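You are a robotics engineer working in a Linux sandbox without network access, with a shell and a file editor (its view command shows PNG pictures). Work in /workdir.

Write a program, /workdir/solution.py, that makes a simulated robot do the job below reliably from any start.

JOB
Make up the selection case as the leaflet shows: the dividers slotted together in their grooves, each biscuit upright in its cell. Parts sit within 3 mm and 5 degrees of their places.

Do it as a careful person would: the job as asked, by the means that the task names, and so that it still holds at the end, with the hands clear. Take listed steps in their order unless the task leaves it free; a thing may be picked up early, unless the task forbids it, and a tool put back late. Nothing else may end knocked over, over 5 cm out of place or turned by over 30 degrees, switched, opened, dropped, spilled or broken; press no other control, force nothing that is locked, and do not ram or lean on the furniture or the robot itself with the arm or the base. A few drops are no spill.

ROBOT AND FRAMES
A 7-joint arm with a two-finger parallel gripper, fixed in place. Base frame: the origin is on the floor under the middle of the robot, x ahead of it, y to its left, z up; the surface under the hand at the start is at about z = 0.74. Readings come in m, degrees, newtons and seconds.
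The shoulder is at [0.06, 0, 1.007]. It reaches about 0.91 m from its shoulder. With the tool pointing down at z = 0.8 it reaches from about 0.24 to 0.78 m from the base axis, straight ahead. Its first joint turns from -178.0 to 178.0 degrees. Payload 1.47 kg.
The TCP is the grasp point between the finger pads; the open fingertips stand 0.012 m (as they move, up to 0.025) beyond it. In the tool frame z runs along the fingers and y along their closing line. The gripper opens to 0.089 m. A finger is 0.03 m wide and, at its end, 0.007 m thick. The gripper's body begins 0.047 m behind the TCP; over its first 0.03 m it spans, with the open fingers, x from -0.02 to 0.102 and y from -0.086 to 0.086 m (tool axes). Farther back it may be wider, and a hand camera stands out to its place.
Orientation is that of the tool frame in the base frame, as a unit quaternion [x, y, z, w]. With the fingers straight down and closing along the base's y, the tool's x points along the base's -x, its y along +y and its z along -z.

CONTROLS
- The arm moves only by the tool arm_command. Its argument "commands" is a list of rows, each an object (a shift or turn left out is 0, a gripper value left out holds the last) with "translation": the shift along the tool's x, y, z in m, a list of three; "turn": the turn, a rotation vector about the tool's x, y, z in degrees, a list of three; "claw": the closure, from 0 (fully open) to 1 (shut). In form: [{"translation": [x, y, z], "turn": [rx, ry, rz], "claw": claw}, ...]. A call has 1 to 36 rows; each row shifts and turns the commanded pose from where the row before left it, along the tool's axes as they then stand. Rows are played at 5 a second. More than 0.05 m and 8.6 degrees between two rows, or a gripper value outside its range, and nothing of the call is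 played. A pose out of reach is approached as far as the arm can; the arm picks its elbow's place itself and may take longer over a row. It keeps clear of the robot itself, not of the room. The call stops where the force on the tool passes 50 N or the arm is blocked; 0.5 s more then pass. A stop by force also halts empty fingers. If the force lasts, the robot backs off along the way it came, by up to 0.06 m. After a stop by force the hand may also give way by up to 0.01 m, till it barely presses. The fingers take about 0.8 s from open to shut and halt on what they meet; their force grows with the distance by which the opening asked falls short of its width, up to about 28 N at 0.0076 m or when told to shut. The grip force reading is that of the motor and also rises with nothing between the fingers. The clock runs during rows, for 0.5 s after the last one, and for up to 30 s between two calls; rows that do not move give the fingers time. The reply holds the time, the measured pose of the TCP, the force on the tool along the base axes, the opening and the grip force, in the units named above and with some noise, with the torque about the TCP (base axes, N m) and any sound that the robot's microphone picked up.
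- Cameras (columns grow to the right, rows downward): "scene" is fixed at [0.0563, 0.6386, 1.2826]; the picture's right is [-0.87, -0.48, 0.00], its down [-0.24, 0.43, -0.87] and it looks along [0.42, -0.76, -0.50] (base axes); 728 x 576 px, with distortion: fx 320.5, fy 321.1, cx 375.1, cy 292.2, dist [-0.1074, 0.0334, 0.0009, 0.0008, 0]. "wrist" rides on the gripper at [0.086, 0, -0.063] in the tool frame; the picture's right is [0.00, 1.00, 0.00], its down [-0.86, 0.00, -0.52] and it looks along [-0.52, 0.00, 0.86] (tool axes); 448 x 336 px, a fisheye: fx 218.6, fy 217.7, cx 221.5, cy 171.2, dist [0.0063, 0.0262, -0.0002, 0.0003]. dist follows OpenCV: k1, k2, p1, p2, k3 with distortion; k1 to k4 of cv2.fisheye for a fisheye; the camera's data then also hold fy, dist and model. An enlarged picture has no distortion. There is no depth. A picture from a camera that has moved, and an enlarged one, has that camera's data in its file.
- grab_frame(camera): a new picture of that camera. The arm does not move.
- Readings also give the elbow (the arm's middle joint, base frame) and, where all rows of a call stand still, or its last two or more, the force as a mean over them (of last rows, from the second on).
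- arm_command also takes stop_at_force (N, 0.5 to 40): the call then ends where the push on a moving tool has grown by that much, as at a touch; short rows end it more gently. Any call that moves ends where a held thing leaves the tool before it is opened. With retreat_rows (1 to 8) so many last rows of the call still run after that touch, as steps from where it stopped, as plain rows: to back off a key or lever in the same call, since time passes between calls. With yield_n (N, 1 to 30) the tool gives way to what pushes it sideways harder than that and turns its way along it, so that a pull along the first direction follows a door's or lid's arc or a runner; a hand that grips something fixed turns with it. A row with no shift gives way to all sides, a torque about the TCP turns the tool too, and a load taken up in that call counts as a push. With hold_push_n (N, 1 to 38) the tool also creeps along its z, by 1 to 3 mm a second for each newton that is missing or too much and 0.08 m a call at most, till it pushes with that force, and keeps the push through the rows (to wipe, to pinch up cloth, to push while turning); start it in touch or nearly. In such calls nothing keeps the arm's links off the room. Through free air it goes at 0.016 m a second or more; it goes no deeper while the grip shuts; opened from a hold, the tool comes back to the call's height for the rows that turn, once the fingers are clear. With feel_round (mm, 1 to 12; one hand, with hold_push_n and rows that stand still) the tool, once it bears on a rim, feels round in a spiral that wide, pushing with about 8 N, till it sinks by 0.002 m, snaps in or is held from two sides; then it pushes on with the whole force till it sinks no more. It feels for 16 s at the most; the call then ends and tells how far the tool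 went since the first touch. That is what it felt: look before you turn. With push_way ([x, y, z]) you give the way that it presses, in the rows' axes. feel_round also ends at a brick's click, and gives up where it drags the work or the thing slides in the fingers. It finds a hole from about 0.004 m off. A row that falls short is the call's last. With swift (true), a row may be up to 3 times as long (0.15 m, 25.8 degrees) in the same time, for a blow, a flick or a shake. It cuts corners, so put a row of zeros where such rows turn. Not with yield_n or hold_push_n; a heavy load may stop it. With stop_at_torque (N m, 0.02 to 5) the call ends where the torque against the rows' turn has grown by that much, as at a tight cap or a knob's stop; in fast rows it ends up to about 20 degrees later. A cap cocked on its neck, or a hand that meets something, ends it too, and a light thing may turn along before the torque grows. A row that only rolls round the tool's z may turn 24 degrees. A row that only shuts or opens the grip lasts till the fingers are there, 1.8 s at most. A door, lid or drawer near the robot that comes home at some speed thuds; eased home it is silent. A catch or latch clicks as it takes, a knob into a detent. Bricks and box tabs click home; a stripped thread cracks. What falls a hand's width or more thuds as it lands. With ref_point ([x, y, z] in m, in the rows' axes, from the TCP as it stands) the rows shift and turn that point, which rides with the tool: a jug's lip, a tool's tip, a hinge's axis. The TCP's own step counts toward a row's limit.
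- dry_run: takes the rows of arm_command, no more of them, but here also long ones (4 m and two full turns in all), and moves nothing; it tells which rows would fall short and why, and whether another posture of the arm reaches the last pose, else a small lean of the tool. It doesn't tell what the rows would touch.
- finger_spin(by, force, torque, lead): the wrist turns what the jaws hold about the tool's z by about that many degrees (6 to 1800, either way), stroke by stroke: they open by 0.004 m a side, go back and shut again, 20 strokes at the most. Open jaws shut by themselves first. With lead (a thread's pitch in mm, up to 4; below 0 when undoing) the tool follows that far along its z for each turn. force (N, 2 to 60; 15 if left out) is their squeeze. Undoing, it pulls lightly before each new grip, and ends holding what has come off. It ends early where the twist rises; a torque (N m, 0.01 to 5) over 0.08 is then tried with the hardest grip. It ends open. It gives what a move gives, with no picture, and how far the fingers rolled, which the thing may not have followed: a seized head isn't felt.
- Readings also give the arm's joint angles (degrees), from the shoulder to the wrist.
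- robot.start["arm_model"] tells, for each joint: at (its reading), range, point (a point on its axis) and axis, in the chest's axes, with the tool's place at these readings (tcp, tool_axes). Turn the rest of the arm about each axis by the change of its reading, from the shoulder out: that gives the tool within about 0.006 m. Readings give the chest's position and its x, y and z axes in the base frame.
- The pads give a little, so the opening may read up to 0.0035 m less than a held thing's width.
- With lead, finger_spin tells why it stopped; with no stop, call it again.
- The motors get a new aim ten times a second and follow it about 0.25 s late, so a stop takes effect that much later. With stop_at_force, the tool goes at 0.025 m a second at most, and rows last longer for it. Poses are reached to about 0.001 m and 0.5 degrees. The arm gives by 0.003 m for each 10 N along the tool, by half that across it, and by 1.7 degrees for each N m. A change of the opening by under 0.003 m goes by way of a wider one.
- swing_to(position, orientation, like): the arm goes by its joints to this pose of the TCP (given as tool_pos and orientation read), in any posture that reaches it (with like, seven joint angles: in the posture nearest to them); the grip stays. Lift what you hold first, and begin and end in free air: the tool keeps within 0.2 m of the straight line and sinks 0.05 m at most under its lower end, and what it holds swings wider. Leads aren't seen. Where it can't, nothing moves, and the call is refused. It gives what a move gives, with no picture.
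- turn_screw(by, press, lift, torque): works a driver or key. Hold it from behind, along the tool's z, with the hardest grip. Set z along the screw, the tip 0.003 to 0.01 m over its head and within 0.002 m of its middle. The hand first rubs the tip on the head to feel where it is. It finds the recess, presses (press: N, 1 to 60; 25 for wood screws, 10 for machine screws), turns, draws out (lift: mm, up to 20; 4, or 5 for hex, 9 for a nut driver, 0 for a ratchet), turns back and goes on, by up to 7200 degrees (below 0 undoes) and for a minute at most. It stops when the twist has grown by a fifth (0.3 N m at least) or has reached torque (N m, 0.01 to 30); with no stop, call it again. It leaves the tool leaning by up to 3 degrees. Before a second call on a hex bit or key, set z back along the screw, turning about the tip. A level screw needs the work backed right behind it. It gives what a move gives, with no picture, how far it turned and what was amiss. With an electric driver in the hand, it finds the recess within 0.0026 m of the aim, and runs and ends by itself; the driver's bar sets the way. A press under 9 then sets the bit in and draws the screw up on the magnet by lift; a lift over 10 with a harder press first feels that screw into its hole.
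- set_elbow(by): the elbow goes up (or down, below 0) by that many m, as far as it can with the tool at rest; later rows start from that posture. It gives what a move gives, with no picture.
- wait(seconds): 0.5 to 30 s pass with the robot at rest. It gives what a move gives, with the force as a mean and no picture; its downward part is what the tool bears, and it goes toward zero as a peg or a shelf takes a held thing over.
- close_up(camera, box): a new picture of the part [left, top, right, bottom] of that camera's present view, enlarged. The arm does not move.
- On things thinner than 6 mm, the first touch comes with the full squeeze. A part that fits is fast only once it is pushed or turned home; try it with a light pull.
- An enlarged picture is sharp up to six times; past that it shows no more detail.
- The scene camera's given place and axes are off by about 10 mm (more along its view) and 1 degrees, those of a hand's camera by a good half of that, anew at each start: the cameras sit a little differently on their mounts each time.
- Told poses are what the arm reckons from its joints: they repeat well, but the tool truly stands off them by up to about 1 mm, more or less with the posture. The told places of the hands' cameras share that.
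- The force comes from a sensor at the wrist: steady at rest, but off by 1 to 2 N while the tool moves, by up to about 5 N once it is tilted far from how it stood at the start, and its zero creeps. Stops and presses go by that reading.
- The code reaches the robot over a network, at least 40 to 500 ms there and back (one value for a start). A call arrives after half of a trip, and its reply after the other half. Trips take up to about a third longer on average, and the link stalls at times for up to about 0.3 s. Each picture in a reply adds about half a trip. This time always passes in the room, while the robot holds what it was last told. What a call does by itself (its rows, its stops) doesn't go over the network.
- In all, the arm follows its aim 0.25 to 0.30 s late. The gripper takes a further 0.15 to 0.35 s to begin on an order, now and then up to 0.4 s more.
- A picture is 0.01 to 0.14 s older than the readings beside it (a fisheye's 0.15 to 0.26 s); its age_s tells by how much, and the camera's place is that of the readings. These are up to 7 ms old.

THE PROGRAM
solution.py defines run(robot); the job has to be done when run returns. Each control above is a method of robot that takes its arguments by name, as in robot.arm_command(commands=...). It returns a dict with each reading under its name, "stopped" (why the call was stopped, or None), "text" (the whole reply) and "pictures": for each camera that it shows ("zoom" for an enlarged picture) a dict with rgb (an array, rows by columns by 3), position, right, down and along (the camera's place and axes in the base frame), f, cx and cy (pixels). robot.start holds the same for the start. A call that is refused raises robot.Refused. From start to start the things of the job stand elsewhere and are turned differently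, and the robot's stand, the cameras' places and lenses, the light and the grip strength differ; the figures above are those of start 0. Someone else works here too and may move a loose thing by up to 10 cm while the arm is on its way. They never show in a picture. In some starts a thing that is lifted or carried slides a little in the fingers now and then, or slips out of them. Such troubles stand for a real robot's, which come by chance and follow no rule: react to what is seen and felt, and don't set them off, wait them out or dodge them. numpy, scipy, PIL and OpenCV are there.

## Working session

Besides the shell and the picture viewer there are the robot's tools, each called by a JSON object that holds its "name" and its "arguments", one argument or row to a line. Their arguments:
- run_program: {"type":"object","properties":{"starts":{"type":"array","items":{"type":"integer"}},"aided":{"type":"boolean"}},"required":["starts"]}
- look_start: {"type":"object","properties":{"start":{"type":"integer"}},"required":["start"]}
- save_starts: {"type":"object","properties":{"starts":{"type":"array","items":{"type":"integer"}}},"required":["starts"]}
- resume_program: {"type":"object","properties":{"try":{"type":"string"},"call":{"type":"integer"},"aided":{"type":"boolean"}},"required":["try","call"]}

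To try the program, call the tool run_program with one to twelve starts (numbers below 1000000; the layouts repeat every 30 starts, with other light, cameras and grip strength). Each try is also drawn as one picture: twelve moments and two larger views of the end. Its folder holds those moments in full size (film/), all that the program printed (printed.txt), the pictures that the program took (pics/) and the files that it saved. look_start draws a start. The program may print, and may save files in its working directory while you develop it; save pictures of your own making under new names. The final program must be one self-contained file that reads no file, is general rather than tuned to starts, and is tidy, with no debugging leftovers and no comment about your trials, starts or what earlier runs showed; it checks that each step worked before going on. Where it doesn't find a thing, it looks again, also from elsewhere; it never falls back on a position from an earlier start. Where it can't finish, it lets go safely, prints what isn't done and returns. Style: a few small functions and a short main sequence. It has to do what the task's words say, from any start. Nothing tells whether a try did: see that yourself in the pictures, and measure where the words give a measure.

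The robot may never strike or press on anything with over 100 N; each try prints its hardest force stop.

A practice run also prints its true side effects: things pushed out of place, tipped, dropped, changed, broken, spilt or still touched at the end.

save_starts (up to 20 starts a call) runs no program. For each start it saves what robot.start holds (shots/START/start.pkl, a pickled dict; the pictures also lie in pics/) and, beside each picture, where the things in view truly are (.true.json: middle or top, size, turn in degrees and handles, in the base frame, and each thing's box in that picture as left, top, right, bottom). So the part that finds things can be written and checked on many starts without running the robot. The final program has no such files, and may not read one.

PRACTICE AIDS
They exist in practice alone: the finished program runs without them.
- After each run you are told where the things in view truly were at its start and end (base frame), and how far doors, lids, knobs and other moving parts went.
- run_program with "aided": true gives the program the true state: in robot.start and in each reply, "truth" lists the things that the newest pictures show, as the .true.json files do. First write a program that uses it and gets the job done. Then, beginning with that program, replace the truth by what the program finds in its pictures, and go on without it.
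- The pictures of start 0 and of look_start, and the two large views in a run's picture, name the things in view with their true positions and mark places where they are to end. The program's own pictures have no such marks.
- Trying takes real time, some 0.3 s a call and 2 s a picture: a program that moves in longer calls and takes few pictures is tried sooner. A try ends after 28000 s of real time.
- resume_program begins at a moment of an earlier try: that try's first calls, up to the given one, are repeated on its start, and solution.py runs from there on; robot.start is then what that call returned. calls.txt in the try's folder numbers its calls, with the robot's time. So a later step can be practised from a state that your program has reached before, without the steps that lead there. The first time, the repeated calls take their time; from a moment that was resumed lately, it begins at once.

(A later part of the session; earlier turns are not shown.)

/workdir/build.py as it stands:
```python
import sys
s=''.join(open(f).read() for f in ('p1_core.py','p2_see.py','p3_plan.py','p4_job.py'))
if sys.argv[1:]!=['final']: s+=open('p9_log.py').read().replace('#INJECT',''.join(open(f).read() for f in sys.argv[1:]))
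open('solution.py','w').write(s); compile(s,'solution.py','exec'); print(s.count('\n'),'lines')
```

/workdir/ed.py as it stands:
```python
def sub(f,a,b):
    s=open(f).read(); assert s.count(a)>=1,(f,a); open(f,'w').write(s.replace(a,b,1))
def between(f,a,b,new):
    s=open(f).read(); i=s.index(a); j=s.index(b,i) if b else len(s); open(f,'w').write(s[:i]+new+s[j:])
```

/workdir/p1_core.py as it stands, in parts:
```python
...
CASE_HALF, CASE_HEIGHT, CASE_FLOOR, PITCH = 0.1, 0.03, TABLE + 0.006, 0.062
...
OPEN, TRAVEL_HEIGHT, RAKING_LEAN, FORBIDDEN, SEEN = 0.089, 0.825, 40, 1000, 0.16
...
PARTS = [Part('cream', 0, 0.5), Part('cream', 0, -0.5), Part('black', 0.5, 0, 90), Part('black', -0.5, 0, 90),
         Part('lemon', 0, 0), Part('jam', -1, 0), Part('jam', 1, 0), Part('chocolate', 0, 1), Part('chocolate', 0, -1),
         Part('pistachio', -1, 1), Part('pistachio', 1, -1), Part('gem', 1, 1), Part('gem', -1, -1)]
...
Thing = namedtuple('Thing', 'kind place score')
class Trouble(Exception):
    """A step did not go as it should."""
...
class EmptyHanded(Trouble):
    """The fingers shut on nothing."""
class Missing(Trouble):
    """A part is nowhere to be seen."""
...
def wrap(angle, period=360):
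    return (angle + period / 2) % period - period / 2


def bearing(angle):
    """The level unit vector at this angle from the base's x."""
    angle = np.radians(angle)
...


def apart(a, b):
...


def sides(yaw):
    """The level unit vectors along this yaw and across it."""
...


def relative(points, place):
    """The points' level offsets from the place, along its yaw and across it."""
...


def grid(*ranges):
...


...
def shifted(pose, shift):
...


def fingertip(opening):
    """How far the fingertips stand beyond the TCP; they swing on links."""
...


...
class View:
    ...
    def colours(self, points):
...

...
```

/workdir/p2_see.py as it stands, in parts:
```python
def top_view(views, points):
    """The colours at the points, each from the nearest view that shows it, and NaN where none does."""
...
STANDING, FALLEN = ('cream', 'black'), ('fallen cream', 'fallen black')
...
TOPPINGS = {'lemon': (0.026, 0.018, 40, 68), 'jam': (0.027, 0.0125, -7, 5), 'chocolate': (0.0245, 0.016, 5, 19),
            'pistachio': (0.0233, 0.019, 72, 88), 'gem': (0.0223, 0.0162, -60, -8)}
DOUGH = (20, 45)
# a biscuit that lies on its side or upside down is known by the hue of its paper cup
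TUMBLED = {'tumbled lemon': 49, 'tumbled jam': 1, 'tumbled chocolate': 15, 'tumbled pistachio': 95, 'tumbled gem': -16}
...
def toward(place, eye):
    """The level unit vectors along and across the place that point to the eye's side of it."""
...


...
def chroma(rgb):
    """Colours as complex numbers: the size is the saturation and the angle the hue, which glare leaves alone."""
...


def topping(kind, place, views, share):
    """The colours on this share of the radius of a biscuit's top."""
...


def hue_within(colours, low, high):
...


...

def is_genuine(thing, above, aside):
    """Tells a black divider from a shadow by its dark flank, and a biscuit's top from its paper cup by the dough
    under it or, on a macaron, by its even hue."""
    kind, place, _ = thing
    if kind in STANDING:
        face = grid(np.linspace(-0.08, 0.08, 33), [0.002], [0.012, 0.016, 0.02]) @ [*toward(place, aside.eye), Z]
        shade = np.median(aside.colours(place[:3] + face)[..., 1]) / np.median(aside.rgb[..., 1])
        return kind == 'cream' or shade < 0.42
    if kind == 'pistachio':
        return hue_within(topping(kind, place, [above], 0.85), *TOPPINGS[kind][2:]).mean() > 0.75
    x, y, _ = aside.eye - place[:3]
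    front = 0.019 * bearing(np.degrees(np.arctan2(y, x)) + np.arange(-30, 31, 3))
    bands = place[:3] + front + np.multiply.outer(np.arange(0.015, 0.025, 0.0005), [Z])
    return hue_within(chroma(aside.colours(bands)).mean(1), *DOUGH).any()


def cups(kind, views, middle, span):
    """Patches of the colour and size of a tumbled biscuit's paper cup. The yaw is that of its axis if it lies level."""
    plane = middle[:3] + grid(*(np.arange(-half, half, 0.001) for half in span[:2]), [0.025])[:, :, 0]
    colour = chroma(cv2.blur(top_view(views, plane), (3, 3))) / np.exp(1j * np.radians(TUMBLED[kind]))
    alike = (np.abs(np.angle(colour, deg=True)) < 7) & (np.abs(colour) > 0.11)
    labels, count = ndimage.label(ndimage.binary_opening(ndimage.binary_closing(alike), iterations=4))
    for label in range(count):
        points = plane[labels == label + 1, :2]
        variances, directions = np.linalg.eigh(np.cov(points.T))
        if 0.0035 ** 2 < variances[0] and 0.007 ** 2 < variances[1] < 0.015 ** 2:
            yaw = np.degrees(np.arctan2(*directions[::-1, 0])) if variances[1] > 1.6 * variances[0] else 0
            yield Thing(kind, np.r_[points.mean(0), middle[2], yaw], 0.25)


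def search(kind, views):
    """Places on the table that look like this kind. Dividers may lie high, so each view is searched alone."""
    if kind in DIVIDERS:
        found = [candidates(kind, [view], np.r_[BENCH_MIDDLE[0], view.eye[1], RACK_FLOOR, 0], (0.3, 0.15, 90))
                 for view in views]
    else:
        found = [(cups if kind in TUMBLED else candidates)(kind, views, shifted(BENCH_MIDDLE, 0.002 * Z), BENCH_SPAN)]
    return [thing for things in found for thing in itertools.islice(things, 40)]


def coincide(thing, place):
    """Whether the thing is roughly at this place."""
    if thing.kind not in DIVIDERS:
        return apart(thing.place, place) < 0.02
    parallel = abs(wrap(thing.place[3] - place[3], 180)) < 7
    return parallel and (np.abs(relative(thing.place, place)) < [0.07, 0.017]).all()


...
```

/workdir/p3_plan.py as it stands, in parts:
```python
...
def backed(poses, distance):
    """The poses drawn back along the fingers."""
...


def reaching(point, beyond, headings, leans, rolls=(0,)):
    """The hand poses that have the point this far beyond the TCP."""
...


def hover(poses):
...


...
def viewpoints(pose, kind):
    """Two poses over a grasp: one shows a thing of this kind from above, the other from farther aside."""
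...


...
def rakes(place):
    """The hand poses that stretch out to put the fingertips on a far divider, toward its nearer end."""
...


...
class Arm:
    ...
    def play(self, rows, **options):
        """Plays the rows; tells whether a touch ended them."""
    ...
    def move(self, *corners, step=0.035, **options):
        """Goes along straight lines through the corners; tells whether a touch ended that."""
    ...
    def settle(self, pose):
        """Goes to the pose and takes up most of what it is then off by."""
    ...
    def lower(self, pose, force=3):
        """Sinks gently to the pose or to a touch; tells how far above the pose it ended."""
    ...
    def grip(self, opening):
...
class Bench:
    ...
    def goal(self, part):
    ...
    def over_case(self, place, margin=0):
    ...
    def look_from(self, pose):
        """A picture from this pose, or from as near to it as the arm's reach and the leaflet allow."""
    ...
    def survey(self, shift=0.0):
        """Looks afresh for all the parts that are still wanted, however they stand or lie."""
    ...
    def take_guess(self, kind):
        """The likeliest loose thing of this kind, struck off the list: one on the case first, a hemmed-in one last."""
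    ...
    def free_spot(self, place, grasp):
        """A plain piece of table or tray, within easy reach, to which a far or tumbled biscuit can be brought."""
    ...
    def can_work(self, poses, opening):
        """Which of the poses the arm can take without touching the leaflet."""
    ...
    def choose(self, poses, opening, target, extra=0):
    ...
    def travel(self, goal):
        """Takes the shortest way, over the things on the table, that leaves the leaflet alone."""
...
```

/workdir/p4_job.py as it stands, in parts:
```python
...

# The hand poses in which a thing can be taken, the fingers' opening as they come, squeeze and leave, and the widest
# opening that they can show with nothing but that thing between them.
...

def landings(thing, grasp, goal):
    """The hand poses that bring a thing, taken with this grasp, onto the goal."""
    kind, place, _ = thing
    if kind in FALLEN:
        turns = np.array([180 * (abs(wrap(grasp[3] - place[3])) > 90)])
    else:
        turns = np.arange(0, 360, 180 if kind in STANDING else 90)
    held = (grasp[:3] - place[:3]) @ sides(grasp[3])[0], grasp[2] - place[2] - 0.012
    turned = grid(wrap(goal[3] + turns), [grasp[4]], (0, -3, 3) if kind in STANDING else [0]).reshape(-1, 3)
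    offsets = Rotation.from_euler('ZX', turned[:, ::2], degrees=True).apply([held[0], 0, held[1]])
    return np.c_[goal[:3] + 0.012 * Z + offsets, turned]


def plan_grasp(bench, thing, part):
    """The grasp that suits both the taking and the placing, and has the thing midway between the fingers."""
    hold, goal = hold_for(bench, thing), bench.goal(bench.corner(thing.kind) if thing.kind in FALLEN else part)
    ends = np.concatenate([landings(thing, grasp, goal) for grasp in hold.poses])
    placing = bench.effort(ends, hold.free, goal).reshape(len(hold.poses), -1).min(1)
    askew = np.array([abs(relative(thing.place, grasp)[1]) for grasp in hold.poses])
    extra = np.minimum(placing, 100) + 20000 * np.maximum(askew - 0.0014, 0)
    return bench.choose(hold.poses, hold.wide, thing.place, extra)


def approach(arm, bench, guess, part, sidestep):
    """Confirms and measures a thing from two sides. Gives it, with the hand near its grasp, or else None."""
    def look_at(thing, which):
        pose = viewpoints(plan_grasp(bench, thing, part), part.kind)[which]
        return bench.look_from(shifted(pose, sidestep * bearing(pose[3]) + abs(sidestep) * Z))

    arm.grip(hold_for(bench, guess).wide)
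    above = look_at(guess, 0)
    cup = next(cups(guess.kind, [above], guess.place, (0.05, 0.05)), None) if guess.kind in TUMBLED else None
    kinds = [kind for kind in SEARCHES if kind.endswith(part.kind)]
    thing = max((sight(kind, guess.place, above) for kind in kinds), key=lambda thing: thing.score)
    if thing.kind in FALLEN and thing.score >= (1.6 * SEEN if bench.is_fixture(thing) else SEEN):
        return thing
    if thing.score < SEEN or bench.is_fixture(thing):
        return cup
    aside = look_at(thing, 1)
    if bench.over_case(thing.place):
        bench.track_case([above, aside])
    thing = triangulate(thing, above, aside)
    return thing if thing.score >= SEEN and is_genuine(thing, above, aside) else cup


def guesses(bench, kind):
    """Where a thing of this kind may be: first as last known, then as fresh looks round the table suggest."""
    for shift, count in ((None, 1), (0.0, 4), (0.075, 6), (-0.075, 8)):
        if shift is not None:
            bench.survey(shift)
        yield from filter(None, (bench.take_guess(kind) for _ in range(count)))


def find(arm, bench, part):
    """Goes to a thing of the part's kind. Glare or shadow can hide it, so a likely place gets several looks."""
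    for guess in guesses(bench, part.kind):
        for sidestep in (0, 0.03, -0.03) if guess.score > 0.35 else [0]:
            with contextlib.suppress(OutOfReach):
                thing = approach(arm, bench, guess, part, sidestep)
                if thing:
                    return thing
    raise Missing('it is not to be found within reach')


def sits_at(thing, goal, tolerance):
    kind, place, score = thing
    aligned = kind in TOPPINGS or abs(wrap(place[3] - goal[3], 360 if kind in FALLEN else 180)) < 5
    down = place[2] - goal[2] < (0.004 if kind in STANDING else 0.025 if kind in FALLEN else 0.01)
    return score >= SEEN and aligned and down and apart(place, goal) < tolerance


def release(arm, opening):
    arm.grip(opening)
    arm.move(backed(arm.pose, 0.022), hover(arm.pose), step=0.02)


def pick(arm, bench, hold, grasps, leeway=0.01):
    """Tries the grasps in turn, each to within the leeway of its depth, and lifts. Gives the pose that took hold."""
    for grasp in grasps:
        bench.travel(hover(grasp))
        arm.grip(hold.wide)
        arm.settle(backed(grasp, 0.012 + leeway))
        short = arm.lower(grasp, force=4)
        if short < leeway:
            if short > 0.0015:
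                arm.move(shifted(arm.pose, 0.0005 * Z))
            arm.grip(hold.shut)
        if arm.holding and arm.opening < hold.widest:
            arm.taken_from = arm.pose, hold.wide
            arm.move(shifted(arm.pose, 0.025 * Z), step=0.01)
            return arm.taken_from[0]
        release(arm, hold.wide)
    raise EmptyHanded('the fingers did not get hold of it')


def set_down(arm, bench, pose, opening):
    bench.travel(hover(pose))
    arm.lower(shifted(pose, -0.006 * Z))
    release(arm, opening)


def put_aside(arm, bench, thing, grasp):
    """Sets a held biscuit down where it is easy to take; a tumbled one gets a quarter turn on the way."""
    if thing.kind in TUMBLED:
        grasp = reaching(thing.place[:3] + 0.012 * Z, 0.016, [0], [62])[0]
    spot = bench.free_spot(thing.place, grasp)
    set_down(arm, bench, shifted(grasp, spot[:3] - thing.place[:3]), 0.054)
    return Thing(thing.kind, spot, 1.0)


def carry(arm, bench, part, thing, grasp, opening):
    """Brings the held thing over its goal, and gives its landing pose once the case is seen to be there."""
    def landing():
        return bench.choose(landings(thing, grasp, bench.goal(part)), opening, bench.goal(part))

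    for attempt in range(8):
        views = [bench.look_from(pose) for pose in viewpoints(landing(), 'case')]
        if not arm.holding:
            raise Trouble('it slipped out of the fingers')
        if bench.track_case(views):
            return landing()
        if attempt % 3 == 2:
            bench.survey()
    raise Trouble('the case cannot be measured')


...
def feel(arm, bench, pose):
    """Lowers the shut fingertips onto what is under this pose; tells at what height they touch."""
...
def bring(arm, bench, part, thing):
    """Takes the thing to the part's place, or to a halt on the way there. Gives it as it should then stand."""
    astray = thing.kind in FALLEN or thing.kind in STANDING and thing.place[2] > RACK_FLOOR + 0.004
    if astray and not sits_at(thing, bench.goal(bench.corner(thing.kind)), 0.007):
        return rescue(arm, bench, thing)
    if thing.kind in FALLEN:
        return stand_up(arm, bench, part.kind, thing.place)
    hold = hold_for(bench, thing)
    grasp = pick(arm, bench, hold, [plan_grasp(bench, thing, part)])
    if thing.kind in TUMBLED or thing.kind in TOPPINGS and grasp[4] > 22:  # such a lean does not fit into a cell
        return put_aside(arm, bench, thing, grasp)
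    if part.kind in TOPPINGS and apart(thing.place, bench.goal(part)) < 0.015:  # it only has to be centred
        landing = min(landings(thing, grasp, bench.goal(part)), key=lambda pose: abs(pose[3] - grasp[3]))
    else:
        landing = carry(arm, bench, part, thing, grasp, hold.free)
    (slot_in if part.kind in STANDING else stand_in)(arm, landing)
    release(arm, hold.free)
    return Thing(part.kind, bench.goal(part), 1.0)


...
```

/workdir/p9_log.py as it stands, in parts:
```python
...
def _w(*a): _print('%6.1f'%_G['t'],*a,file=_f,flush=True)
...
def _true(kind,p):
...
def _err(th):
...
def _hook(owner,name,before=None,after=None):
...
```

```bash
cd /workdir && python3 - <<'E'
from ed import *
between('p2_see.py','def is_genuine','def search(','''def is_genuine(thing, above, aside):
    """Tells a black divider from a shadow by its dark flank, and a biscuit's top from its paper cup by the dough
    under it or, on a macaron, by its even hue."""
    kind, place, score = thing
    if kind in STANDING:
        face = grid(np.linspace(-0.08, 0.08, 33), [0.002], [0.012, 0.016, 0.02]) @ [*toward(place, aside.eye), Z]
        shade = np.median(aside.colours(place[:3] + face)[..., 1]) / np.median(aside.rgb[..., 1])
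        return kind == 'cream' or shade < 0.42
    if kind == 'pistachio':
        return hue_within(topping(kind, place, [above], 0.85), *TOPPINGS[kind][2:]).mean() > 0.75
    x, y, _ = aside.eye - place[:3]
    front = 0.019 * bearing(np.degrees(np.arctan2(y, x)) + np.arange(-30, 31, 3))
    flank = chroma(aside.colours(place[:3] + front + np.multiply.outer(np.linspace(0.019, 0.024, 6), [Z]))).mean()
    if kind == 'lemon':  # its dough is redder or paler than its icing, and its cup is not
        change = flank / topping(kind, place, [aside], 0.6).mean()
        return score > 0.27 and np.angle(change, deg=True) + 15 * abs(change) < 16
    return hue_within(flank, *DOUGH)


def pleat_yaw(points, ripple):
    """The way that the pleats of a paper cup run, from the ripple of brightness at these points."""
    yaws = np.arange(0, 180, 5)
    waves = np.multiply.outer(2j * np.pi / np.linspace(0.0038, 0.0053, 6), bearing(yaws + 90))
    return yaws[np.abs(np.exp(waves @ points.T) @ ripple).max(0).argmax()]


def cups(kind, views, middle, span):
    """Patches of the colour and size of a tumbled biscuit's paper cup. The yaw is that of its axis."""
    plane = middle[:3] + grid(*(np.arange(-half, half, 0.001) for half in span[:2]), [0.025])[:, :, 0]
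    rgb = np.nan_to_num(top_view(views, plane))
    colour = chroma(cv2.blur(rgb, (3, 3))) / np.exp(1j * np.radians(TUMBLED[kind]))
    alike = (np.abs(np.angle(colour, deg=True)) < 7) & (np.abs(colour) > 0.11)
    labels, count = ndimage.label(ndimage.binary_opening(ndimage.binary_closing(alike), iterations=4))
    ripple = ndimage.gaussian_laplace(np.log(rgb.sum(-1) + 10), 0.8) * ndimage.binary_erosion(labels, iterations=3)
    for patch in (labels == label + 1 for label in range(count)):
        narrow, broad = np.sqrt(np.linalg.eigvalsh(np.cov(plane[patch, :2].T)))
        if narrow > 0.0035 and 0.007 < broad < 0.015:
            yield Thing(kind, np.r_[plane[patch, :2].mean(0), middle[2], pleat_yaw(plane[patch], ripple[patch])], 0.25)


''')
sub('p2_see.py','DOUGH = (20, 45)','DOUGH = (15, 50)')
sub('p2_see.py','''        return apart(thing.place, place) < 0.02
''','''        return np.abs(relative(thing.place, place)).max() < (PITCH / 2 if thing.kind in TUMBLED else 0.018)
''')
between('p4_job.py','# The hand poses in which','def landings','''# The hand poses in which a thing can be taken; the fingers' opening as they come, the steps by which they shut till
# they hold it and their opening as they leave; and the widest opening that they can show with only that thing in them.
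Hold = namedtuple('Hold', 'poses wide steps free widest', defaults=[0.046])
BY_FACES, BY_EDGES = (0.026, [0.0], 0.02, 0.0065), (0.033, [0.02], 0.033, 0.0265)
GENTLY = [0.033, 0.029, 0.025, 0.021]


def hold_for(bench, thing):
    kind, place, _ = thing
    foot, lengthwise = place[:3], place[3] + np.array([0, 180])
    if kind in STANDING:
        return Hold(reaching(foot + 0.018 * Z, 0.014, lengthwise, range(0, 36, 5), (0, -3, 3)), *BY_FACES)
    if kind in FALLEN:
        poses = reaching(foot - 0.004 * Z, 0.0247, lengthwise, range(0, RAKING_LEAN, 5))
        return Hold(poses if bench.can_work(poses, BY_EDGES[0]).any() else rakes(place), *BY_EDGES)
    if bench.over_case(place) and foot[2] < CASE_FLOOR + 0.01:
        offset = wrap(relative(place, bench.case), PITCH)
        middle = np.r_[foot[:2], CASE_FLOOR + 0.0185] - offset @ sides(bench.case[3])
        poses = reaching(middle, 0.0237, bench.case[3] + np.arange(0, 360, 90), range(0, 21, 5))
        if kind in TUMBLED or np.abs(offset).max() > 0.003:  # it is first shoved off the walls from above them
            return Hold(poses, 0.06, [0.0415, *GENTLY], 0.0425)
        return Hold(poses, 0.0425, [0.032], 0.0425)
    if kind in TUMBLED:
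        return Hold(reaching(foot + 0.015 * Z, 0.016, lengthwise, (-15, 0, 20, 40, 60)), 0.064, GENTLY, 0.054)
    headings = range(-150, 151, 10)
    return Hold(np.r_[reaching(foot + 0.0155 * Z, 0.0237, headings, range(0, 21, 5)),
                      reaching(foot + 0.0175 * Z, 0.018, headings, range(25, 71, 5))], 0.054, [0.034], 0.0425)


''')
sub('p4_job.py','''    ends = np.concatenate([landings''','''    if thing.kind in TUMBLED:  # it is to be tipped over, so it is taken across its axis and with little lean
        heading, lean, _ = hold.poses.T[3:]
        return bench.choose(hold.poses, hold.wide, thing.place, np.abs(wrap(heading - thing.place[3], 180)) + 2 * lean)
    ends = np.concatenate([landings''')
sub('p4_job.py','''    cup = next(cups(guess.kind, [above], guess.place, (0.05, 0.05)), None) if guess.kind in TUMBLED else None
''','''    patches = cups(guess.kind, [above], guess.place, (0.05, 0.05)) if guess.kind in TUMBLED else []
    cup = next(filter(bench.plausible, patches), None)
''')
between('p4_job.py','def guesses','def sits_at','''def guesses(bench, kind):
    """Where a thing of this kind may be: first as last known, then as fresh looks round the table suggest. A biscuit
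    may also have dropped into an empty cell, most likely where the hand lost it."""
    cells = [bench.goal(part) for part in PARTS if part not in bench.done and kind in TOPPINGS]
    for shift, radius, count in ((None, 0, 1), (0.0, 0.04, 4), (0.075, 0, 6), (-0.075, np.inf, 8)):
        if shift is not None:
            bench.survey(shift)
        yield from (Thing(f'tumbled {kind}', cell, 0.0) for cell in cells if apart(cell, bench.mishap) < radius)
        yield from filter(None, (bench.take_guess(kind) for _ in range(count)))


def is_occupied(arm, bench, grasp):
    """Feels whether something lies in the cell of this grasp."""
    height = feel(arm, bench, grasp)
    arm.move(hover(grasp))
    return height > grasp[2]


def find(arm, bench, part):
    """Goes to a thing of the part's kind. Glare or shadow can hide it, so a likely place gets several looks."""
    for guess in guesses(bench, part.kind):
        for sidestep in (0, 0.03, -0.03) if guess.score > 0.35 else [0]:
            with contextlib.suppress(OutOfReach):
                thing = approach(arm, bench, guess, part, sidestep)
                if thing or not guess.score and is_occupied(arm, bench, plan_grasp(bench, guess, part)):
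                    return thing or guess
    raise Missing('it is not to be found within reach')


''')
sub('p4_job.py','''    cells = [bench.goal(part) for part in PARTS if part not in bench.done and kind in TOPPINGS]
    for shift''','''    for shift''')
sub('p4_job.py','''        yield from (Thing(f'tumbled''','''        cells = [bench.goal(part) for part in PARTS if part not in bench.done and kind in TOPPINGS]
        yield from (Thing(f'tumbled''')
between('p4_job.py','def pick(','def set_down','''def close_on(arm, hold, grasp, leeway):
    """Sinks to within the leeway of the grasp and shuts the fingers, step by step till they have a firm hold."""
    for opening in hold.steps:
        short = arm.lower(grasp, force=4)
        if short > leeway:
            return
        if short > 0.0015:
            arm.move(shifted(arm.pose, max(fingertip(opening) - fingertip(arm.opening), 0.0005) * Z))
        arm.grip(opening)
        if arm.opening > opening + 0.003:
            return


def pick(arm, bench, hold, grasps, leeway=0.01):
    """Tries the grasps in turn and lifts. Gives the pose that took hold."""
    for grasp in grasps:
        bench.travel(hover(grasp))
        arm.grip(hold.wide)
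        arm.settle(backed(grasp, 0.012 + leeway))
        close_on(arm, hold, grasp, leeway)
        if arm.holding and arm.opening < hold.widest:
            arm.taken_from = arm.pose, hold.free
            arm.move(shifted(arm.pose, 0.025 * Z), step=0.01)
            return arm.taken_from[0]
        release(arm, max(hold.free, min(arm.opening + 0.005, hold.wide)))
    raise EmptyHanded('the fingers did not get hold of it')


''')
between('p4_job.py','def put_aside','def carry','''def put_aside(arm, bench, thing, grasp):
    """Sets a held biscuit down where it is easy to take; a tumbled one gets a quarter turn on the way."""
    if thing.kind in TUMBLED:
        grasp = reaching(thing.place[:3] + 0.018 * Z, 0.016, [0], [62])[0]
    spot = bench.free_spot(thing.place, grasp)
    landing = shifted(grasp, spot[:3] - thing.place[:3])
    bench.travel(hover(hover(landing)))
    set_down(arm, bench, landing, 0.054)
    bench.travel(np.r_[hover(hover(landing))[:4], 20, 0])
    return Thing(thing.kind, spot, 1.0)


''')
sub('p4_job.py','''    if thing.kind in TUMBLED or thing.kind in TOPPINGS and grasp[4] > 22:''','''    if part.kind in TOPPINGS and bench.over_case(thing.place):
        arm.move(hover(grasp))
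    if thing.kind in TUMBLED or thing.kind in TOPPINGS and grasp[4] > 22:''')
E
cat > inj_case.py <<'E'
_rng=None; _G['dropped']=set(); _carry=carry; _SEED=0; _G['n']=0
_hook(_g,"approach",after=lambda r,*a:r and r.kind in TUMBLED and _w("  top_to_left CUP",len(_G['log'])-1,_err(r)))
_hook(_g,"is_occupied",after=lambda r,*a:_w("PRINT FELT:",'felt%d'%r))
_hook(_g,'install',before=lambda *a,**k:_G.update(n=0))
def _count(*a):
    _G['n']+=1
    if _G['n']>11: raise RuntimeError('too many attempts')
_hook(_g,'find',before=_count)
def carry(arm,bench,part,thing,grasp,opening):
    global _rng,_which
    if not _rng:
        _rng=np.random.default_rng(int(arm.robot.start['pictures']['wrist']['rgb'].sum())+_SEED); _which=[PARTS[4+i] for i in _rng.choice(9,3,replace=False)]
    if part not in _which or part in _G['dropped']: return _carry(arm,bench,part,thing,grasp,opening)
    _G['dropped'].add(part); g=bench.goal(part)
    a,b=viewpoints(bench.choose(landings(thing,grasp,g),opening,g),'case'); u=_rng.uniform(0.45,0.8); way=bearing(_rng.uniform(0,360))
    pose=shifted(b,(_rng.uniform(0.012,0.05)*way+_rng.uniform(0,0.02)*Z))
    bench.travel(pose if bench.can_work(pose[None],0.05)[0] else a+u*(b-a))
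    arm.play([{'claw':1-(arm.opening+0.008)/OPEN},{},{},{}]); arm.play([{'claw':1-arm.asked/OPEN}]); p0=arm.pose; bench.look_from(a); bench.travel(p0)
    t=_true(part.kind,p0); _w('PRINT DROPPED',part.kind,t and ((relative(np.array(t['centre']),g)*1e3).round(),t['tilt'],round((t['centre'][2]-.746)*1e3)))
    raise Trouble('injected')
E
python3 build.py inj_case.py
```

```text
1309 lines
```

{"name": "run_program", "arguments": {
  "starts": [6001,6004,348,6008,500,501,502,503,504,505,506,507],
  "aided": true
}}

```text
start 6001: the program ran to its end; ended at 1038 s after 626 calls; force stops 0; side effects: none; picture: runs/054_start6001/film.png
truly, at the start (base frame, m): selection case middle [0.594, 0.262, 0.755], turned -94.0 degrees; cream divider middle [0.533, 0.494, 0.76], turned -97.0 degrees; cream divider middle [0.572, 0.489, 0.76], turned -97.0 degrees; black divider middle [0.612, 0.484, 0.76], turned -97.0 degrees; black divider middle [0.652, 0.48, 0.76], turned -97.0 degrees; iced gem middle [0.428, 0.309, 0.754], turned 7.0 degrees; chocolate cup middle [0.356, 0.217, 0.754], turned -145.0 degrees; pistachio macaron middle [0.508, 0.075, 0.757], turned 169.0 degrees; jam drop middle [0.587, -0.146, 0.754], turned -158.0 degrees; lemon round middle [0.729, -0.124, 0.754], turned 49.0 degrees; jam drop middle [0.374, 0.059, 0.754], turned -135.0 degrees; pistachio macaron middle [0.764, -0.036, 0.754], turned 180.0 degrees; chocolate cup middle [0.434, -0.073, 0.754], turned -74.0 degrees; iced gem middle [0.607, 0.052, 0.757], turned 152.0 degrees; baking tray middle [0.593, -0.002, 0.744], turned -90.0 degrees
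truly, at the end (base frame, m): selection case middle [0.594, 0.262, 0.755], turned -94.0 degrees; cream divider middle [0.563, 0.264, 0.758], turned -94.0 degrees; cream divider middle [0.625, 0.26, 0.758], turned -94.0 degrees; black divider middle [0.596, 0.292, 0.758], turned 176.0 degrees; black divider middle [0.592, 0.231, 0.758], turned 176.0 degrees; iced gem middle [0.652, 0.195, 0.759], turned 4.0 degrees; chocolate cup middle [0.532, 0.265, 0.759], turned -126.0 degrees; pistachio macaron middle [0.66, 0.319, 0.759], turned -28.0 degrees; jam drop middle [0.597, 0.323, 0.759], turned -162.0 degrees; lemon round middle [0.593, 0.262, 0.759], turned 45.0 degrees; jam drop middle [0.59, 0.199, 0.759], turned -138.0 degrees; pistachio macaron middle [0.528, 0.203, 0.759], turned -164.0 degrees; chocolate cup middle [0.655, 0.258, 0.759], turned -79.0 degrees; iced gem middle [0.536, 0.327, 0.759], turned 146.0 degrees; baking tray middle [0.598, -0.008, 0.744], turned -91.0 degrees

start 6004: the program ran to its end; ended at 932 s after 589 calls; force stops 0; side effects: none; picture: runs/054_start6004/film.png
truly, at the start (base frame, m): selection case middle [0.583, 0.085, 0.755], turned -89.0 degrees; cream divider middle [0.523, 0.304, 0.76], turned -60.0 degrees; cream divider middle [0.558, 0.324, 0.76], turned -60.0 degrees; black divider middle [0.593, 0.344, 0.76], turned -60.0 degrees; black divider middle [0.627, 0.364, 0.76], turned -60.0 degrees; iced gem middle [0.581, -0.158, 0.757], turned 78.0 degrees; chocolate cup middle [0.349, -0.233, 0.754], turned 18.0 degrees; pistachio macaron middle [0.649, -0.211, 0.757], turned 101.0 degrees; jam drop middle [0.57, -0.24, 0.757], turned 124.0 degrees; lemon round middle [0.764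, -0.16, 0.754], turned 139.0 degrees; jam drop middle [0.383, 0.074, 0.754], turned 130.0 degrees; pistachio macaron middle [0.753, -0.279, 0.754], turned -117.0 degrees; chocolate cup middle [0.4, -0.012, 0.754], turned 108.0 degrees; iced gem middle [0.511, -0.17, 0.757], turned -15.0 degrees; baking tray middle [0.593, -0.152, 0.744], turned -90.0 degrees; divider rack middle [0.575, 0.334, 0.748], turned -60.0 degrees
truly, at the end (base frame, m): selection case middle [0.582, 0.085, 0.755], turned -89.0 degrees; cream divider middle [0.55, 0.084, 0.758], turned -89.0 degrees; cream divider middle [0.613, 0.085, 0.758], turned -89.0 degrees; black divider middle [0.581, 0.116, 0.758], turned 1.0 degrees; black divider middle [0.582, 0.054, 0.758], turned 1.0 degrees; iced gem middle [0.516, 0.145, 0.759], turned 80.0 degrees; chocolate cup middle [0.642, 0.086, 0.759], turned -74.0 degrees; pistachio macaron middle [0.521, 0.023, 0.759], turned 102.0 degrees; jam drop middle [0.58, 0.145, 0.759], turned 125.0 degrees; lemon round middle [0.582, 0.085, 0.759], turned -142.0 degrees; jam drop middle [0.583, 0.022, 0.759], turned 127.0 degrees; pistachio macaron middle [0.643, 0.149, 0.759], turned -146.0 degrees; chocolate cup middle [0.519, 0.083, 0.759], turned 108.0 degrees; iced gem middle [0.733, 0.011, 0.753], turned -125.0 degrees; baking tray middle [0.593, -0.152, 0.744], turned -90.0 degrees; selection leaflet middle [0.846, 0.111, 0.873], turned -89.0 degrees

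start 348: the program ran to its end; ended at 889 s after 522 calls; force stops 0; side effects: none; picture: runs/054_start348/film.png
truly, at the start (base frame, m): selection case middle [0.732, 0.205, 0.755], turned -2.0 degrees; cream divider middle [0.504, 0.419, 0.76], turned -61.0 degrees; cream divider middle [0.539, 0.438, 0.76], turned -61.0 degrees; black divider middle [0.574, 0.458, 0.76], turned -61.0 degrees; black divider middle [0.609, 0.477, 0.76], turned -61.0 degrees; iced gem middle [0.67, -0.129, 0.757], turned 1.0 degrees; chocolate cup middle [0.687, 0.013, 0.757], turned -65.0 degrees; pistachio macaron middle [0.463, -0.1, 0.754], turned 55.0 degrees; jam drop middle [0.487, -0.185, 0.754], turned -81.0 degrees; lemon round middle [0.732, -0.055, 0.757], turned 64.0 degrees; jam drop middle [0.667, -0.187, 0.754], turned 81.0 degrees; pistachio macaron middle [0.451, 0.059, 0.754], turned 164.0 degrees; chocolate cup middle [0.466, 0.187, 0.754], turned -15.0 degrees; iced gem middle [0.766, 0.018, 0.757], turned 26.0 degrees; baking tray middle [0.693, -0.052, 0.744], turned -90.0 degrees
truly, at the end (base frame, m): selection case middle [0.731, 0.205, 0.755], turned -2.0 degrees; cream divider middle [0.732, 0.237, 0.758], turned -2.0 degrees; cream divider middle [0.73, 0.174, 0.758], turned -2.0 degrees; black divider middle [0.7, 0.206, 0.758], turned -92.0 degrees; black divider middle [0.762, 0.204, 0.758], turned -92.0 degrees; iced gem middle [0.796, 0.264, 0.759], turned 89.0 degrees; chocolate cup middle [0.734, 0.267, 0.759], turned 23.0 degrees; pistachio macaron middle [0.792, 0.142, 0.759], turned 143.0 degrees; jam drop middle [0.793, 0.204, 0.759], turned 69.0 degrees; lemon round middle [0.73, 0.207, 0.759],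 turned -13.0 degrees; jam drop middle [0.669, 0.209, 0.759], turned 77.0 degrees; pistachio macaron middle [0.671, 0.27, 0.759], turned 163.0 degrees; chocolate cup middle [0.729, 0.143, 0.759], turned -16.0 degrees; iced gem middle [0.668, 0.145, 0.759], turned -104.0 degrees; baking tray middle [0.693, -0.052, 0.744], turned -90.0 degrees

start 6008: the program ran to its end; ended at 1200 s after 609 calls; force stops 0; side effects: none; picture: runs/054_start6008/film.png
truly, at the start (base frame, m): selection case middle [0.499, 0.166, 0.755], turned -1.0 degrees; cream divider middle [0.572, 0.399, 0.76], turned -87.0 degrees; cream divider middle [0.612, 0.401, 0.76], turned -87.0 degrees; black divider middle [0.652, 0.402, 0.76], turned -87.0 degrees; black divider middle [0.692, 0.404, 0.76], turned -87.0 degrees; iced gem middle [0.361, -0.14, 0.754], turned 45.0 degrees; chocolate cup middle [0.576, -0.174, 0.757], turned -10.0 degrees; pistachio macaron middle [0.668, -0.053, 0.757], turned -175.0 degrees; jam drop middle [0.642, -0.179, 0.757], turned -66.0 degrees; lemon round middle [0.766, -0.235, 0.754], turned -168.0 degrees; jam drop middle [0.676, 0.105, 0.754], turned 20.0 degrees; pistachio macaron middle [0.552, -0.107, 0.757], turned 165.0 degrees; chocolate cup middle [0.44, -0.203, 0.754], turned 61.0 degrees; iced gem middle [0.817, -0.169, 0.754], turned -87.0 degrees; baking tray middle [0.593, -0.102, 0.744], turned -90.0 degrees
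truly, at the end (base frame, m): selection case middle [0.499, 0.166, 0.755], turned -1.0 degrees; cream divider middle [0.499, 0.196, 0.758], turned -1.0 degrees; cream divider middle [0.498, 0.134, 0.758], turned -1.0 degrees; black divider middle [0.468, 0.166, 0.758], turned -91.0 degrees; black divider middle [0.53, 0.164, 0.758], turned -91.0 degrees; iced gem middle [0.361, -0.14, 0.754], turned 45.0 degrees; chocolate cup middle [0.5, 0.228, 0.759], turned 33.0 degrees; pistachio macaron middle [0.612, 0.091, 0.759], turned -125.0 degrees; jam drop middle [0.561, 0.164, 0.759], turned -67.0 degrees; lemon round middle [0.498, 0.166, 0.759], turned -101.0 degrees; jam drop middle [0.436, 0.167, 0.759], turned 18.0 degrees; pistachio macaron middle [0.439, 0.229, 0.759], turned 168.0 degrees; chocolate cup middle [0.498, 0.104, 0.759], turned 58.0 degrees; iced gem middle [0.817, -0.169, 0.754], turned -87.0 degrees; baking tray middle [0.593, -0.102, 0.744], turned -90.0 degrees

start 500: the program ran to its end; ended at 946 s after 590 calls; force stops 0; side effects: none; picture: runs/054_start500/film.png
truly, at the start (base frame, m): selection case middle [0.662, 0.183, 0.755], turned -88.0 degrees; cream divider middle [0.528, 0.5, 0.76], turned -128.0 degrees; cream divider middle [0.56, 0.476, 0.76], turned -128.0 degrees; black divider middle [0.592, 0.452, 0.76], turned -128.0 degrees; black divider middle [0.624, 0.427, 0.76], turned -128.0 degrees; iced gem middle [0.377, 0.025, 0.754], turned 137.0 degrees; chocolate cup middle [0.461, 0.043, 0.754], turned -131.0 degrees; pistachio macaron middle [0.733, 0.001, 0.757], turned -144.0 degrees; jam drop middle [0.384, -0.096, 0.754], turned 1.0 degrees; lemon round middle [0.703, -0.189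, 0.754], turned 54.0 degrees; jam drop middle [0.869, -0.067, 0.754], turned -75.0 degrees; pistachio macaron middle [0.608, -0.126, 0.757], turned 130.0 degrees; chocolate cup middle [0.567, 0.008, 0.757], turned -70.0 degrees; iced gem middle [0.66, 0.033, 0.757], turned -75.0 degrees; baking tray middle [0.643, -0.052, 0.744], turned -90.0 degrees
truly, at the end (base frame, m): selection case middle [0.662, 0.182, 0.755], turned -88.0 degrees; cream divider middle [0.63, 0.181, 0.758], turned -88.0 degrees; cream divider middle [0.693, 0.184, 0.758], turned -88.0 degrees; black divider middle [0.663, 0.151, 0.758], turned -178.0 degrees; black divider middle [0.66, 0.214, 0.758], turned -178.0 degrees; iced gem middle [0.726, 0.122, 0.759], turned 104.0 degrees; chocolate cup middle [0.724, 0.185, 0.759], turned -129.0 degrees; pistachio macaron middle [0.602, 0.118, 0.759], turned -144.0 degrees; jam drop middle [0.66, 0.244, 0.759], turned 7.0 degrees; lemon round middle [0.662, 0.182, 0.759], turned 105.0 degrees; jam drop middle [0.664, 0.119, 0.759], turned -42.0 degrees; pistachio macaron middle [0.721, 0.248, 0.759], turned 156.0 degrees; chocolate cup middle [0.6, 0.181, 0.759], turned -69.0 degrees; iced gem middle [0.598, 0.241, 0.759], turned -75.0 degrees; baking tray middle [0.643, -0.052, 0.744], turned -90.0 degrees

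start 501: the program ran to its end; ended at 1013 s after 557 calls; force stops 0; side effects: none; picture: runs/054_start501/film.png
truly, at the start (base frame, m): selection case middle [0.615, 0.259, 0.755], turned -97.0 degrees; cream divider middle [0.441, 0.54, 0.76], turned -123.0 degrees; cream divider middle [0.474, 0.518, 0.76], turned -123.0 degrees; black divider middle [0.508, 0.497, 0.76], turned -123.0 degrees; black divider middle [0.542, 0.475, 0.76], turned -123.0 degrees; iced gem middle [0.65, -0.045, 0.757], turned -174.0 degrees; chocolate cup middle [0.443, -0.08, 0.754], turned 141.0 degrees; pistachio macaron middle [0.593, -0.134, 0.754], turned 111.0 degrees; jam drop middle [0.577, -0.06, 0.757], turned 138.0 degrees; lemon round middle [0.588, 0.047, 0.757], turned 139.0 degrees; jam drop middle [0.393, 0.218, 0.754], turned -145.0 degrees; pistachio macaron middle [0.317, 0.153, 0.754], turned 92.0 degrees; chocolate cup middle [0.775, -0.136, 0.754], turned 91.0 degrees; iced gem middle [0.449, 0.312, 0.754], turned -124.0 degrees; divider rack middle [0.491, 0.508, 0.748], turned -123.0 degrees
truly, at the end (base frame, m): selection case middle [0.614, 0.259, 0.755], turned -97.0 degrees; cream divider middle [0.583, 0.263, 0.758], turned -97.0 degrees; cream divider middle [0.645, 0.255, 0.758], turned -97.0 degrees; black divider middle [0.618, 0.29, 0.758], turned 173.0 degrees; black divider middle [0.61, 0.228, 0.758], turned 173.0 degrees; iced gem middle [0.668, 0.189, 0.759], turned 179.0 degrees; chocolate cup middle [0.676, 0.251, 0.759], turned 135.0 degrees; pistachio macaron middle [0.684, 0.312, 0.759], turned 101.0 degrees; jam drop middle [0.622, 0.321, 0.759], turned 132.0 degrees; lemon round middle [0.614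, 0.259, 0.759], turned 132.0 degrees; jam drop middle [0.605, 0.198, 0.759], turned -153.0 degrees; pistachio macaron middle [0.545, 0.205, 0.759], turned 85.0 degrees; chocolate cup middle [0.553, 0.267, 0.759], turned -19.0 degrees; iced gem middle [0.56, 0.328, 0.759], turned -131.0 degrees; baking tray middle [0.592, -0.006, 0.744], turned -91.0 degrees

start 502: the program ran to its end; ended at 906 s after 537 calls; force stops 0; side effects: none; picture: runs/054_start502/film.png
truly, at the start (base frame, m): selection case middle [0.635, 0.26, 0.755], turned -88.0 degrees; cream divider middle [0.506, 0.489, 0.76], turned -84.0 degrees; cream divider middle [0.546, 0.493, 0.76], turned -84.0 degrees; black divider middle [0.586, 0.497, 0.76], turned -84.0 degrees; black divider middle [0.626, 0.501, 0.76], turned -84.0 degrees; iced gem middle [0.688, 0.038, 0.757], turned 43.0 degrees; chocolate cup middle [0.379, 0.135, 0.754], turned 81.0 degrees; pistachio macaron middle [0.366, 0.027, 0.754], turned -42.0 degrees; jam drop middle [0.318, -0.058, 0.754], turned -156.0 degrees; lemon round middle [0.855, -0.044, 0.754], turned -12.0 degrees; jam drop middle [0.417, 0.301, 0.754], turned -3.0 degrees; pistachio macaron middle [0.585, 0.07, 0.757], turned 107.0 degrees; chocolate cup middle [0.568, -0.004, 0.757], turned -114.0 degrees; iced gem middle [0.437, 0.241, 0.754], turned 99.0 degrees; baking tray middle [0.593, -0.002, 0.744], turned -90.0 degrees
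truly, at the end (base frame, m): selection case middle [0.634, 0.258, 0.755], turned -88.0 degrees; cream divider middle [0.604, 0.257, 0.758], turned -89.0 degrees; cream divider middle [0.666, 0.259, 0.758], turned -88.0 degrees; black divider middle [0.635, 0.227, 0.758], turned 2.0 degrees; black divider middle [0.634, 0.29, 0.758], turned -178.0 degrees; iced gem middle [0.571, 0.316, 0.759], turned 103.0 degrees; chocolate cup middle [0.697, 0.262, 0.759], turned 80.0 degrees; pistachio macaron middle [0.696, 0.322, 0.759], turned -40.0 degrees; jam drop middle [0.635, 0.195, 0.759], turned -155.0 degrees; lemon round middle [0.635, 0.259, 0.759], turned 110.0 degrees; jam drop middle [0.633, 0.32, 0.759], turned -3.0 degrees; pistachio macaron middle [0.574, 0.194, 0.759], turned 108.0 degrees; chocolate cup middle [0.573, 0.258, 0.759], turned -113.0 degrees; iced gem middle [0.699, 0.198, 0.759], turned 103.0 degrees; baking tray middle [0.594, -0.002, 0.744], turned -90.0 degrees

start 503: the program ran to its end; ended at 1310 s after 802 calls; force stops 0; side effects: none; picture: runs/054_start503/film.png
truly, at the start (base frame, m): selection case middle [0.611, 0.159, 0.755], turned -94.0 degrees; cream divider middle [0.478, 0.407, 0.76], turned -107.0 degrees; cream divider middle [0.516, 0.395, 0.76], turned -107.0 degrees; black divider middle [0.555, 0.383, 0.76], turned -107.0 degrees; black divider middle [0.593, 0.372, 0.76], turned -107.0 degrees; iced gem middle [0.594, -0.101, 0.757], turned 66.0 degrees; chocolate cup middle [0.435, 0.196, 0.754], turned -37.0 degrees; pistachio macaron middle [0.405, -0.073, 0.754], turned 57.0 degrees; jam drop middle [0.646, -0.169, 0.757], turned -44.0 degrees; lemon round middle [0.308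, -0.033, 0.754], turned -157.0 degrees; jam drop middle [0.839, -0.062, 0.754], turned 121.0 degrees; pistachio macaron middle [0.401, 0.097, 0.754], turned 32.0 degrees; chocolate cup middle [0.757, -0.205, 0.754], turned -140.0 degrees; iced gem middle [0.429, -0.149, 0.754], turned 64.0 degrees; baking tray middle [0.593, -0.102, 0.744], turned -90.0 degrees
truly, at the end (base frame, m): selection case middle [0.609, 0.159, 0.755], turned -94.0 degrees; cream divider middle [0.578, 0.161, 0.758], turned -94.0 degrees; cream divider middle [0.64, 0.157, 0.758], turned -94.0 degrees; black divider middle [0.611, 0.19, 0.758], turned 176.0 degrees; black divider middle [0.607, 0.128, 0.758], turned 176.0 degrees; iced gem middle [0.549, 0.224, 0.759], turned 56.0 degrees; chocolate cup middle [0.67, 0.155, 0.759], turned -126.0 degrees; pistachio macaron middle [0.674, 0.217, 0.759], turned 53.0 degrees; jam drop middle [0.604, 0.096, 0.759], turned -48.0 degrees; lemon round middle [0.609, 0.159, 0.759], turned -160.0 degrees; jam drop middle [0.613, 0.221, 0.759], turned 137.0 degrees; pistachio macaron middle [0.544, 0.103, 0.759], turned 29.0 degrees; chocolate cup middle [0.547, 0.163, 0.759], turned 178.0 degrees; iced gem middle [0.666, 0.094, 0.759], turned 60.0 degrees; baking tray middle [0.594, -0.102, 0.744], turned -90.0 degrees

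start 504: the program ran to its end; ended at 747 s after 457 calls; force stops 0; side effects: none; picture: runs/054_start504/film.png
truly, at the start (base frame, m): selection case middle [0.606, 0.156, 0.755], turned -91.0 degrees; cream divider middle [0.556, 0.406, 0.76], turned -90.0 degrees; cream divider middle [0.596, 0.406, 0.76], turned -90.0 degrees; black divider middle [0.636, 0.406, 0.76], turned -90.0 degrees; black divider middle [0.676, 0.407, 0.76], turned -90.0 degrees; iced gem middle [0.553, -0.017, 0.757], turned -157.0 degrees; chocolate cup middle [0.63, -0.163, 0.757], turned -17.0 degrees; pistachio macaron middle [0.357, -0.107, 0.754], turned -45.0 degrees; jam drop middle [0.826, -0.2, 0.754], turned -32.0 degrees; lemon round middle [0.633, -0.25, 0.754], turned 67.0 degrees; jam drop middle [0.518, -0.118, 0.757], turned -167.0 degrees; pistachio macaron middle [0.327, 0.0, 0.754], turned 21.0 degrees; chocolate cup middle [0.396, 0.136, 0.754], turned 104.0 degrees; iced gem middle [0.753, -0.136, 0.754], turned 84.0 degrees; divider rack middle [0.616, 0.406, 0.748], turned -90.0 degrees; baking tray middle [0.593, -0.102, 0.744], turned -90.0 degrees
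truly, at the end (base frame, m): selection case middle [0.605, 0.156, 0.755], turned -91.0 degrees; cream divider middle [0.574, 0.157, 0.758], turned -91.0 degrees; cream divider middle [0.637, 0.156, 0.758], turned -91.0 degrees; black divider middle [0.605, 0.126, 0.758], turned -1.0 degrees; black divider middle [0.606, 0.188, 0.758], turned 179.0 degrees; iced gem middle [0.544, 0.219, 0.759], turned -158.0 degrees; chocolate cup middle [0.668, 0.155, 0.759], turned -10.0 degrees; pistachio macaron middle [0.542, 0.095, 0.759], turned -46.0 degrees; jam drop middle [0.605, 0.094, 0.759], turned -83.0 degrees; lemon round middle [0.605, 0.157, 0.759], turned 67.0 degrees; jam drop middle [0.606, 0.22, 0.759], turned -169.0 degrees; pistachio macaron middle [0.669, 0.217, 0.759], turned -34.0 degrees; chocolate cup middle [0.544, 0.158, 0.759], turned 101.0 degrees; iced gem middle [0.666, 0.092, 0.759], turned 74.0 degrees; baking tray middle [0.593, -0.102, 0.744], turned -90.0 degrees

start 505: the program ran to its end; ended at 878 s after 532 calls; force stops 0; side effects: none; picture: runs/054_start505/film.png
truly, at the start (base frame, m): selection case middle [0.558, 0.155, 0.755], turned 79.0 degrees; cream divider middle [0.412, 0.389, 0.76], turned -83.0 degrees; cream divider middle [0.452, 0.394, 0.76], turned -83.0 degrees; black divider middle [0.492, 0.399, 0.76], turned -83.0 degrees; black divider middle [0.531, 0.404, 0.76], turned -83.0 degrees; iced gem middle [0.822, -0.093, 0.754], turned 61.0 degrees; chocolate cup middle [0.619, -0.033, 0.757], turned 82.0 degrees; pistachio macaron middle [0.381, -0.109, 0.754], turned 65.0 degrees; jam drop middle [0.688, -0.033, 0.757], turned -17.0 degrees; lemon round middle [0.522, -0.183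, 0.757], turned -168.0 degrees; jam drop middle [0.424, -0.011, 0.754], turned 157.0 degrees; pistachio macaron middle [0.656, -0.169, 0.757], turned 66.0 degrees; chocolate cup middle [0.52, -0.102, 0.757], turned -11.0 degrees; iced gem middle [0.665, -0.101, 0.757], turned 88.0 degrees; divider rack middle [0.472, 0.397, 0.748], turned -83.0 degrees; fuse cap middle [0.528, 0.561, 0.751], turned 90.0 degrees
truly, at the end (base frame, m): selection case middle [0.557, 0.155, 0.755], turned 80.0 degrees; cream divider middle [0.587, 0.149, 0.758], turned -100.0 degrees; cream divider middle [0.526, 0.161, 0.758], turned -100.0 degrees; black divider middle [0.551, 0.125, 0.758], turned -10.0 degrees; black divider middle [0.563, 0.185, 0.758], turned -10.0 degrees; iced gem middle [0.607, 0.083, 0.759], turned 2.0 degrees; chocolate cup middle [0.497, 0.166, 0.759], turned 69.0 degrees; pistachio macaron middle [0.628, 0.205, 0.759], turned -47.0 degrees; jam drop middle [0.546, 0.094, 0.759], turned -25.0 degrees; lemon round middle [0.557, 0.154, 0.759], turned -178.0 degrees; jam drop middle [0.568, 0.215, 0.759], turned 68.0 degrees; pistachio macaron middle [0.484, 0.105, 0.759], turned 56.0 degrees; chocolate cup middle [0.618, 0.144, 0.759], turned -21.0 degrees; iced gem middle [0.507, 0.227, 0.759], turned 77.0 degrees; baking tray middle [0.593, -0.102, 0.744], turned -90.0 degrees

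start 506: the program ran to its end; ended at 989 s after 560 calls; force stops 0; side effects: none; picture: runs/054_start506/film.png
truly, at the start (base frame, m): selection case middle [0.65, 0.018, 0.755], turned -89.0 degrees; cream divider middle [0.588, 0.241, 0.76], turned -83.0 degrees; cream divider middle [0.628, 0.246, 0.76], turned -83.0 degrees; black divider middle [0.667, 0.251, 0.76], turned -83.0 degrees; black divider middle [0.707, 0.256, 0.76], turned -83.0 degrees; iced gem middle [0.674, -0.172, 0.757], turned -79.0 degrees; chocolate cup middle [0.411, 0.039, 0.754], turned 117.0 degrees; pistachio macaron middle [0.572, -0.203, 0.757], turned 143.0 degrees; jam drop middle [0.411, -0.177, 0.754], turned 151.0 degrees; lemon round middle [0.682, -0.256, 0.757], turned 59.0 degrees; jam drop middle [0.431, -0.307, 0.754], turned -104.0 degrees; pistachio macaron middle [0.816, -0.284, 0.754], turned -163.0 degrees; chocolate cup middle [0.57, -0.285, 0.757], turned 58.0 degrees; iced gem middle [0.47, -0.059, 0.754], turned 15.0 degrees
truly, at the end (base frame, m): selection case middle [0.649, 0.018, 0.755], turned -89.0 degrees; cream divider middle [0.618, 0.017, 0.758], turned -89.0 degrees; cream divider middle [0.68, 0.019, 0.758], turned -89.0 degrees; black divider middle [0.65, -0.013, 0.758], turned 1.0 degrees; black divider middle [0.648, 0.049, 0.758], turned 1.0 degrees; iced gem middle [0.587, 0.077, 0.759], turned -77.0 degrees; chocolate cup middle [0.711, 0.02, 0.759], turned 119.0 degrees; pistachio macaron middle [0.59, -0.045, 0.759], turned 142.0 degrees; jam drop middle [0.648, 0.08, 0.759], turned 151.0 degrees; lemon round middle [0.65, 0.018, 0.759], turned 110.0 degrees; jam drop middle [0.651, -0.044,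 0.759], turned -102.0 degrees; pistachio macaron middle [0.71, 0.081, 0.759], turned -162.0 degrees; chocolate cup middle [0.587, 0.017, 0.759], turned 81.0 degrees; iced gem middle [0.712, -0.043, 0.759], turned 14.0 degrees; baking tray middle [0.644, -0.252, 0.744], turned -90.0 degrees; selection leaflet middle [0.879, 0.059, 0.873], turned -89.0 degrees

start 507: the program ran to its end; ended at 975 s after 591 calls; force stops 0; side effects: none; picture: runs/054_start507/film.png
truly, at the start (base frame, m): selection case middle [0.618, 0.185, 0.755], turned -87.0 degrees; cream divider middle [0.484, 0.444, 0.76], turned -96.0 degrees; cream divider middle [0.524, 0.44, 0.76], turned -96.0 degrees; black divider middle [0.564, 0.436, 0.76], turned -96.0 degrees; black divider middle [0.604, 0.433, 0.76], turned -96.0 degrees; iced gem middle [0.609, -0.05, 0.757], turned -28.0 degrees; chocolate cup middle [0.516, -0.024, 0.757], turned -64.0 degrees; pistachio macaron middle [0.352, -0.127, 0.754], turned -171.0 degrees; jam drop middle [0.341, 0.129, 0.754], turned 37.0 degrees; lemon round middle [0.766, -0.069, 0.754], turned 74.0 degrees; jam drop middle [0.463, 0.214, 0.754], turned -65.0 degrees; pistachio macaron middle [0.433, 0.048, 0.754], turned -12.0 degrees; chocolate cup middle [0.66, -0.125, 0.757], turned -133.0 degrees; iced gem middle [0.677, -0.039, 0.757], turned 165.0 degrees; baking tray middle [0.593, -0.052, 0.744], turned -90.0 degrees
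truly, at the end (base frame, m): selection case middle [0.617, 0.184, 0.755], turned -87.0 degrees; cream divider middle [0.586, 0.182, 0.758], turned -87.0 degrees; cream divider middle [0.648, 0.186, 0.758], turned -87.0 degrees; black divider middle [0.619, 0.153, 0.758], turned -177.0 degrees; black divider middle [0.616, 0.215, 0.758], turned -177.0 degrees; iced gem middle [0.682, 0.125, 0.759], turned -30.0 degrees; chocolate cup middle [0.68, 0.187, 0.759], turned -54.0 degrees; pistachio macaron middle [0.676, 0.249, 0.759], turned 104.0 degrees; jam drop middle [0.621, 0.121, 0.759], turned 39.0 degrees; lemon round middle [0.617, 0.185, 0.759], turned 138.0 degrees; jam drop middle [0.615, 0.246, 0.759], turned -121.0 degrees; pistachio macaron middle [0.559, 0.118, 0.759], turned -9.0 degrees; chocolate cup middle [0.556, 0.18, 0.759], turned -151.0 degrees; iced gem middle [0.553, 0.242, 0.759], turned -143.0 degrees; baking tray middle [0.595, -0.05, 0.744], turned -89.0 degrees
```

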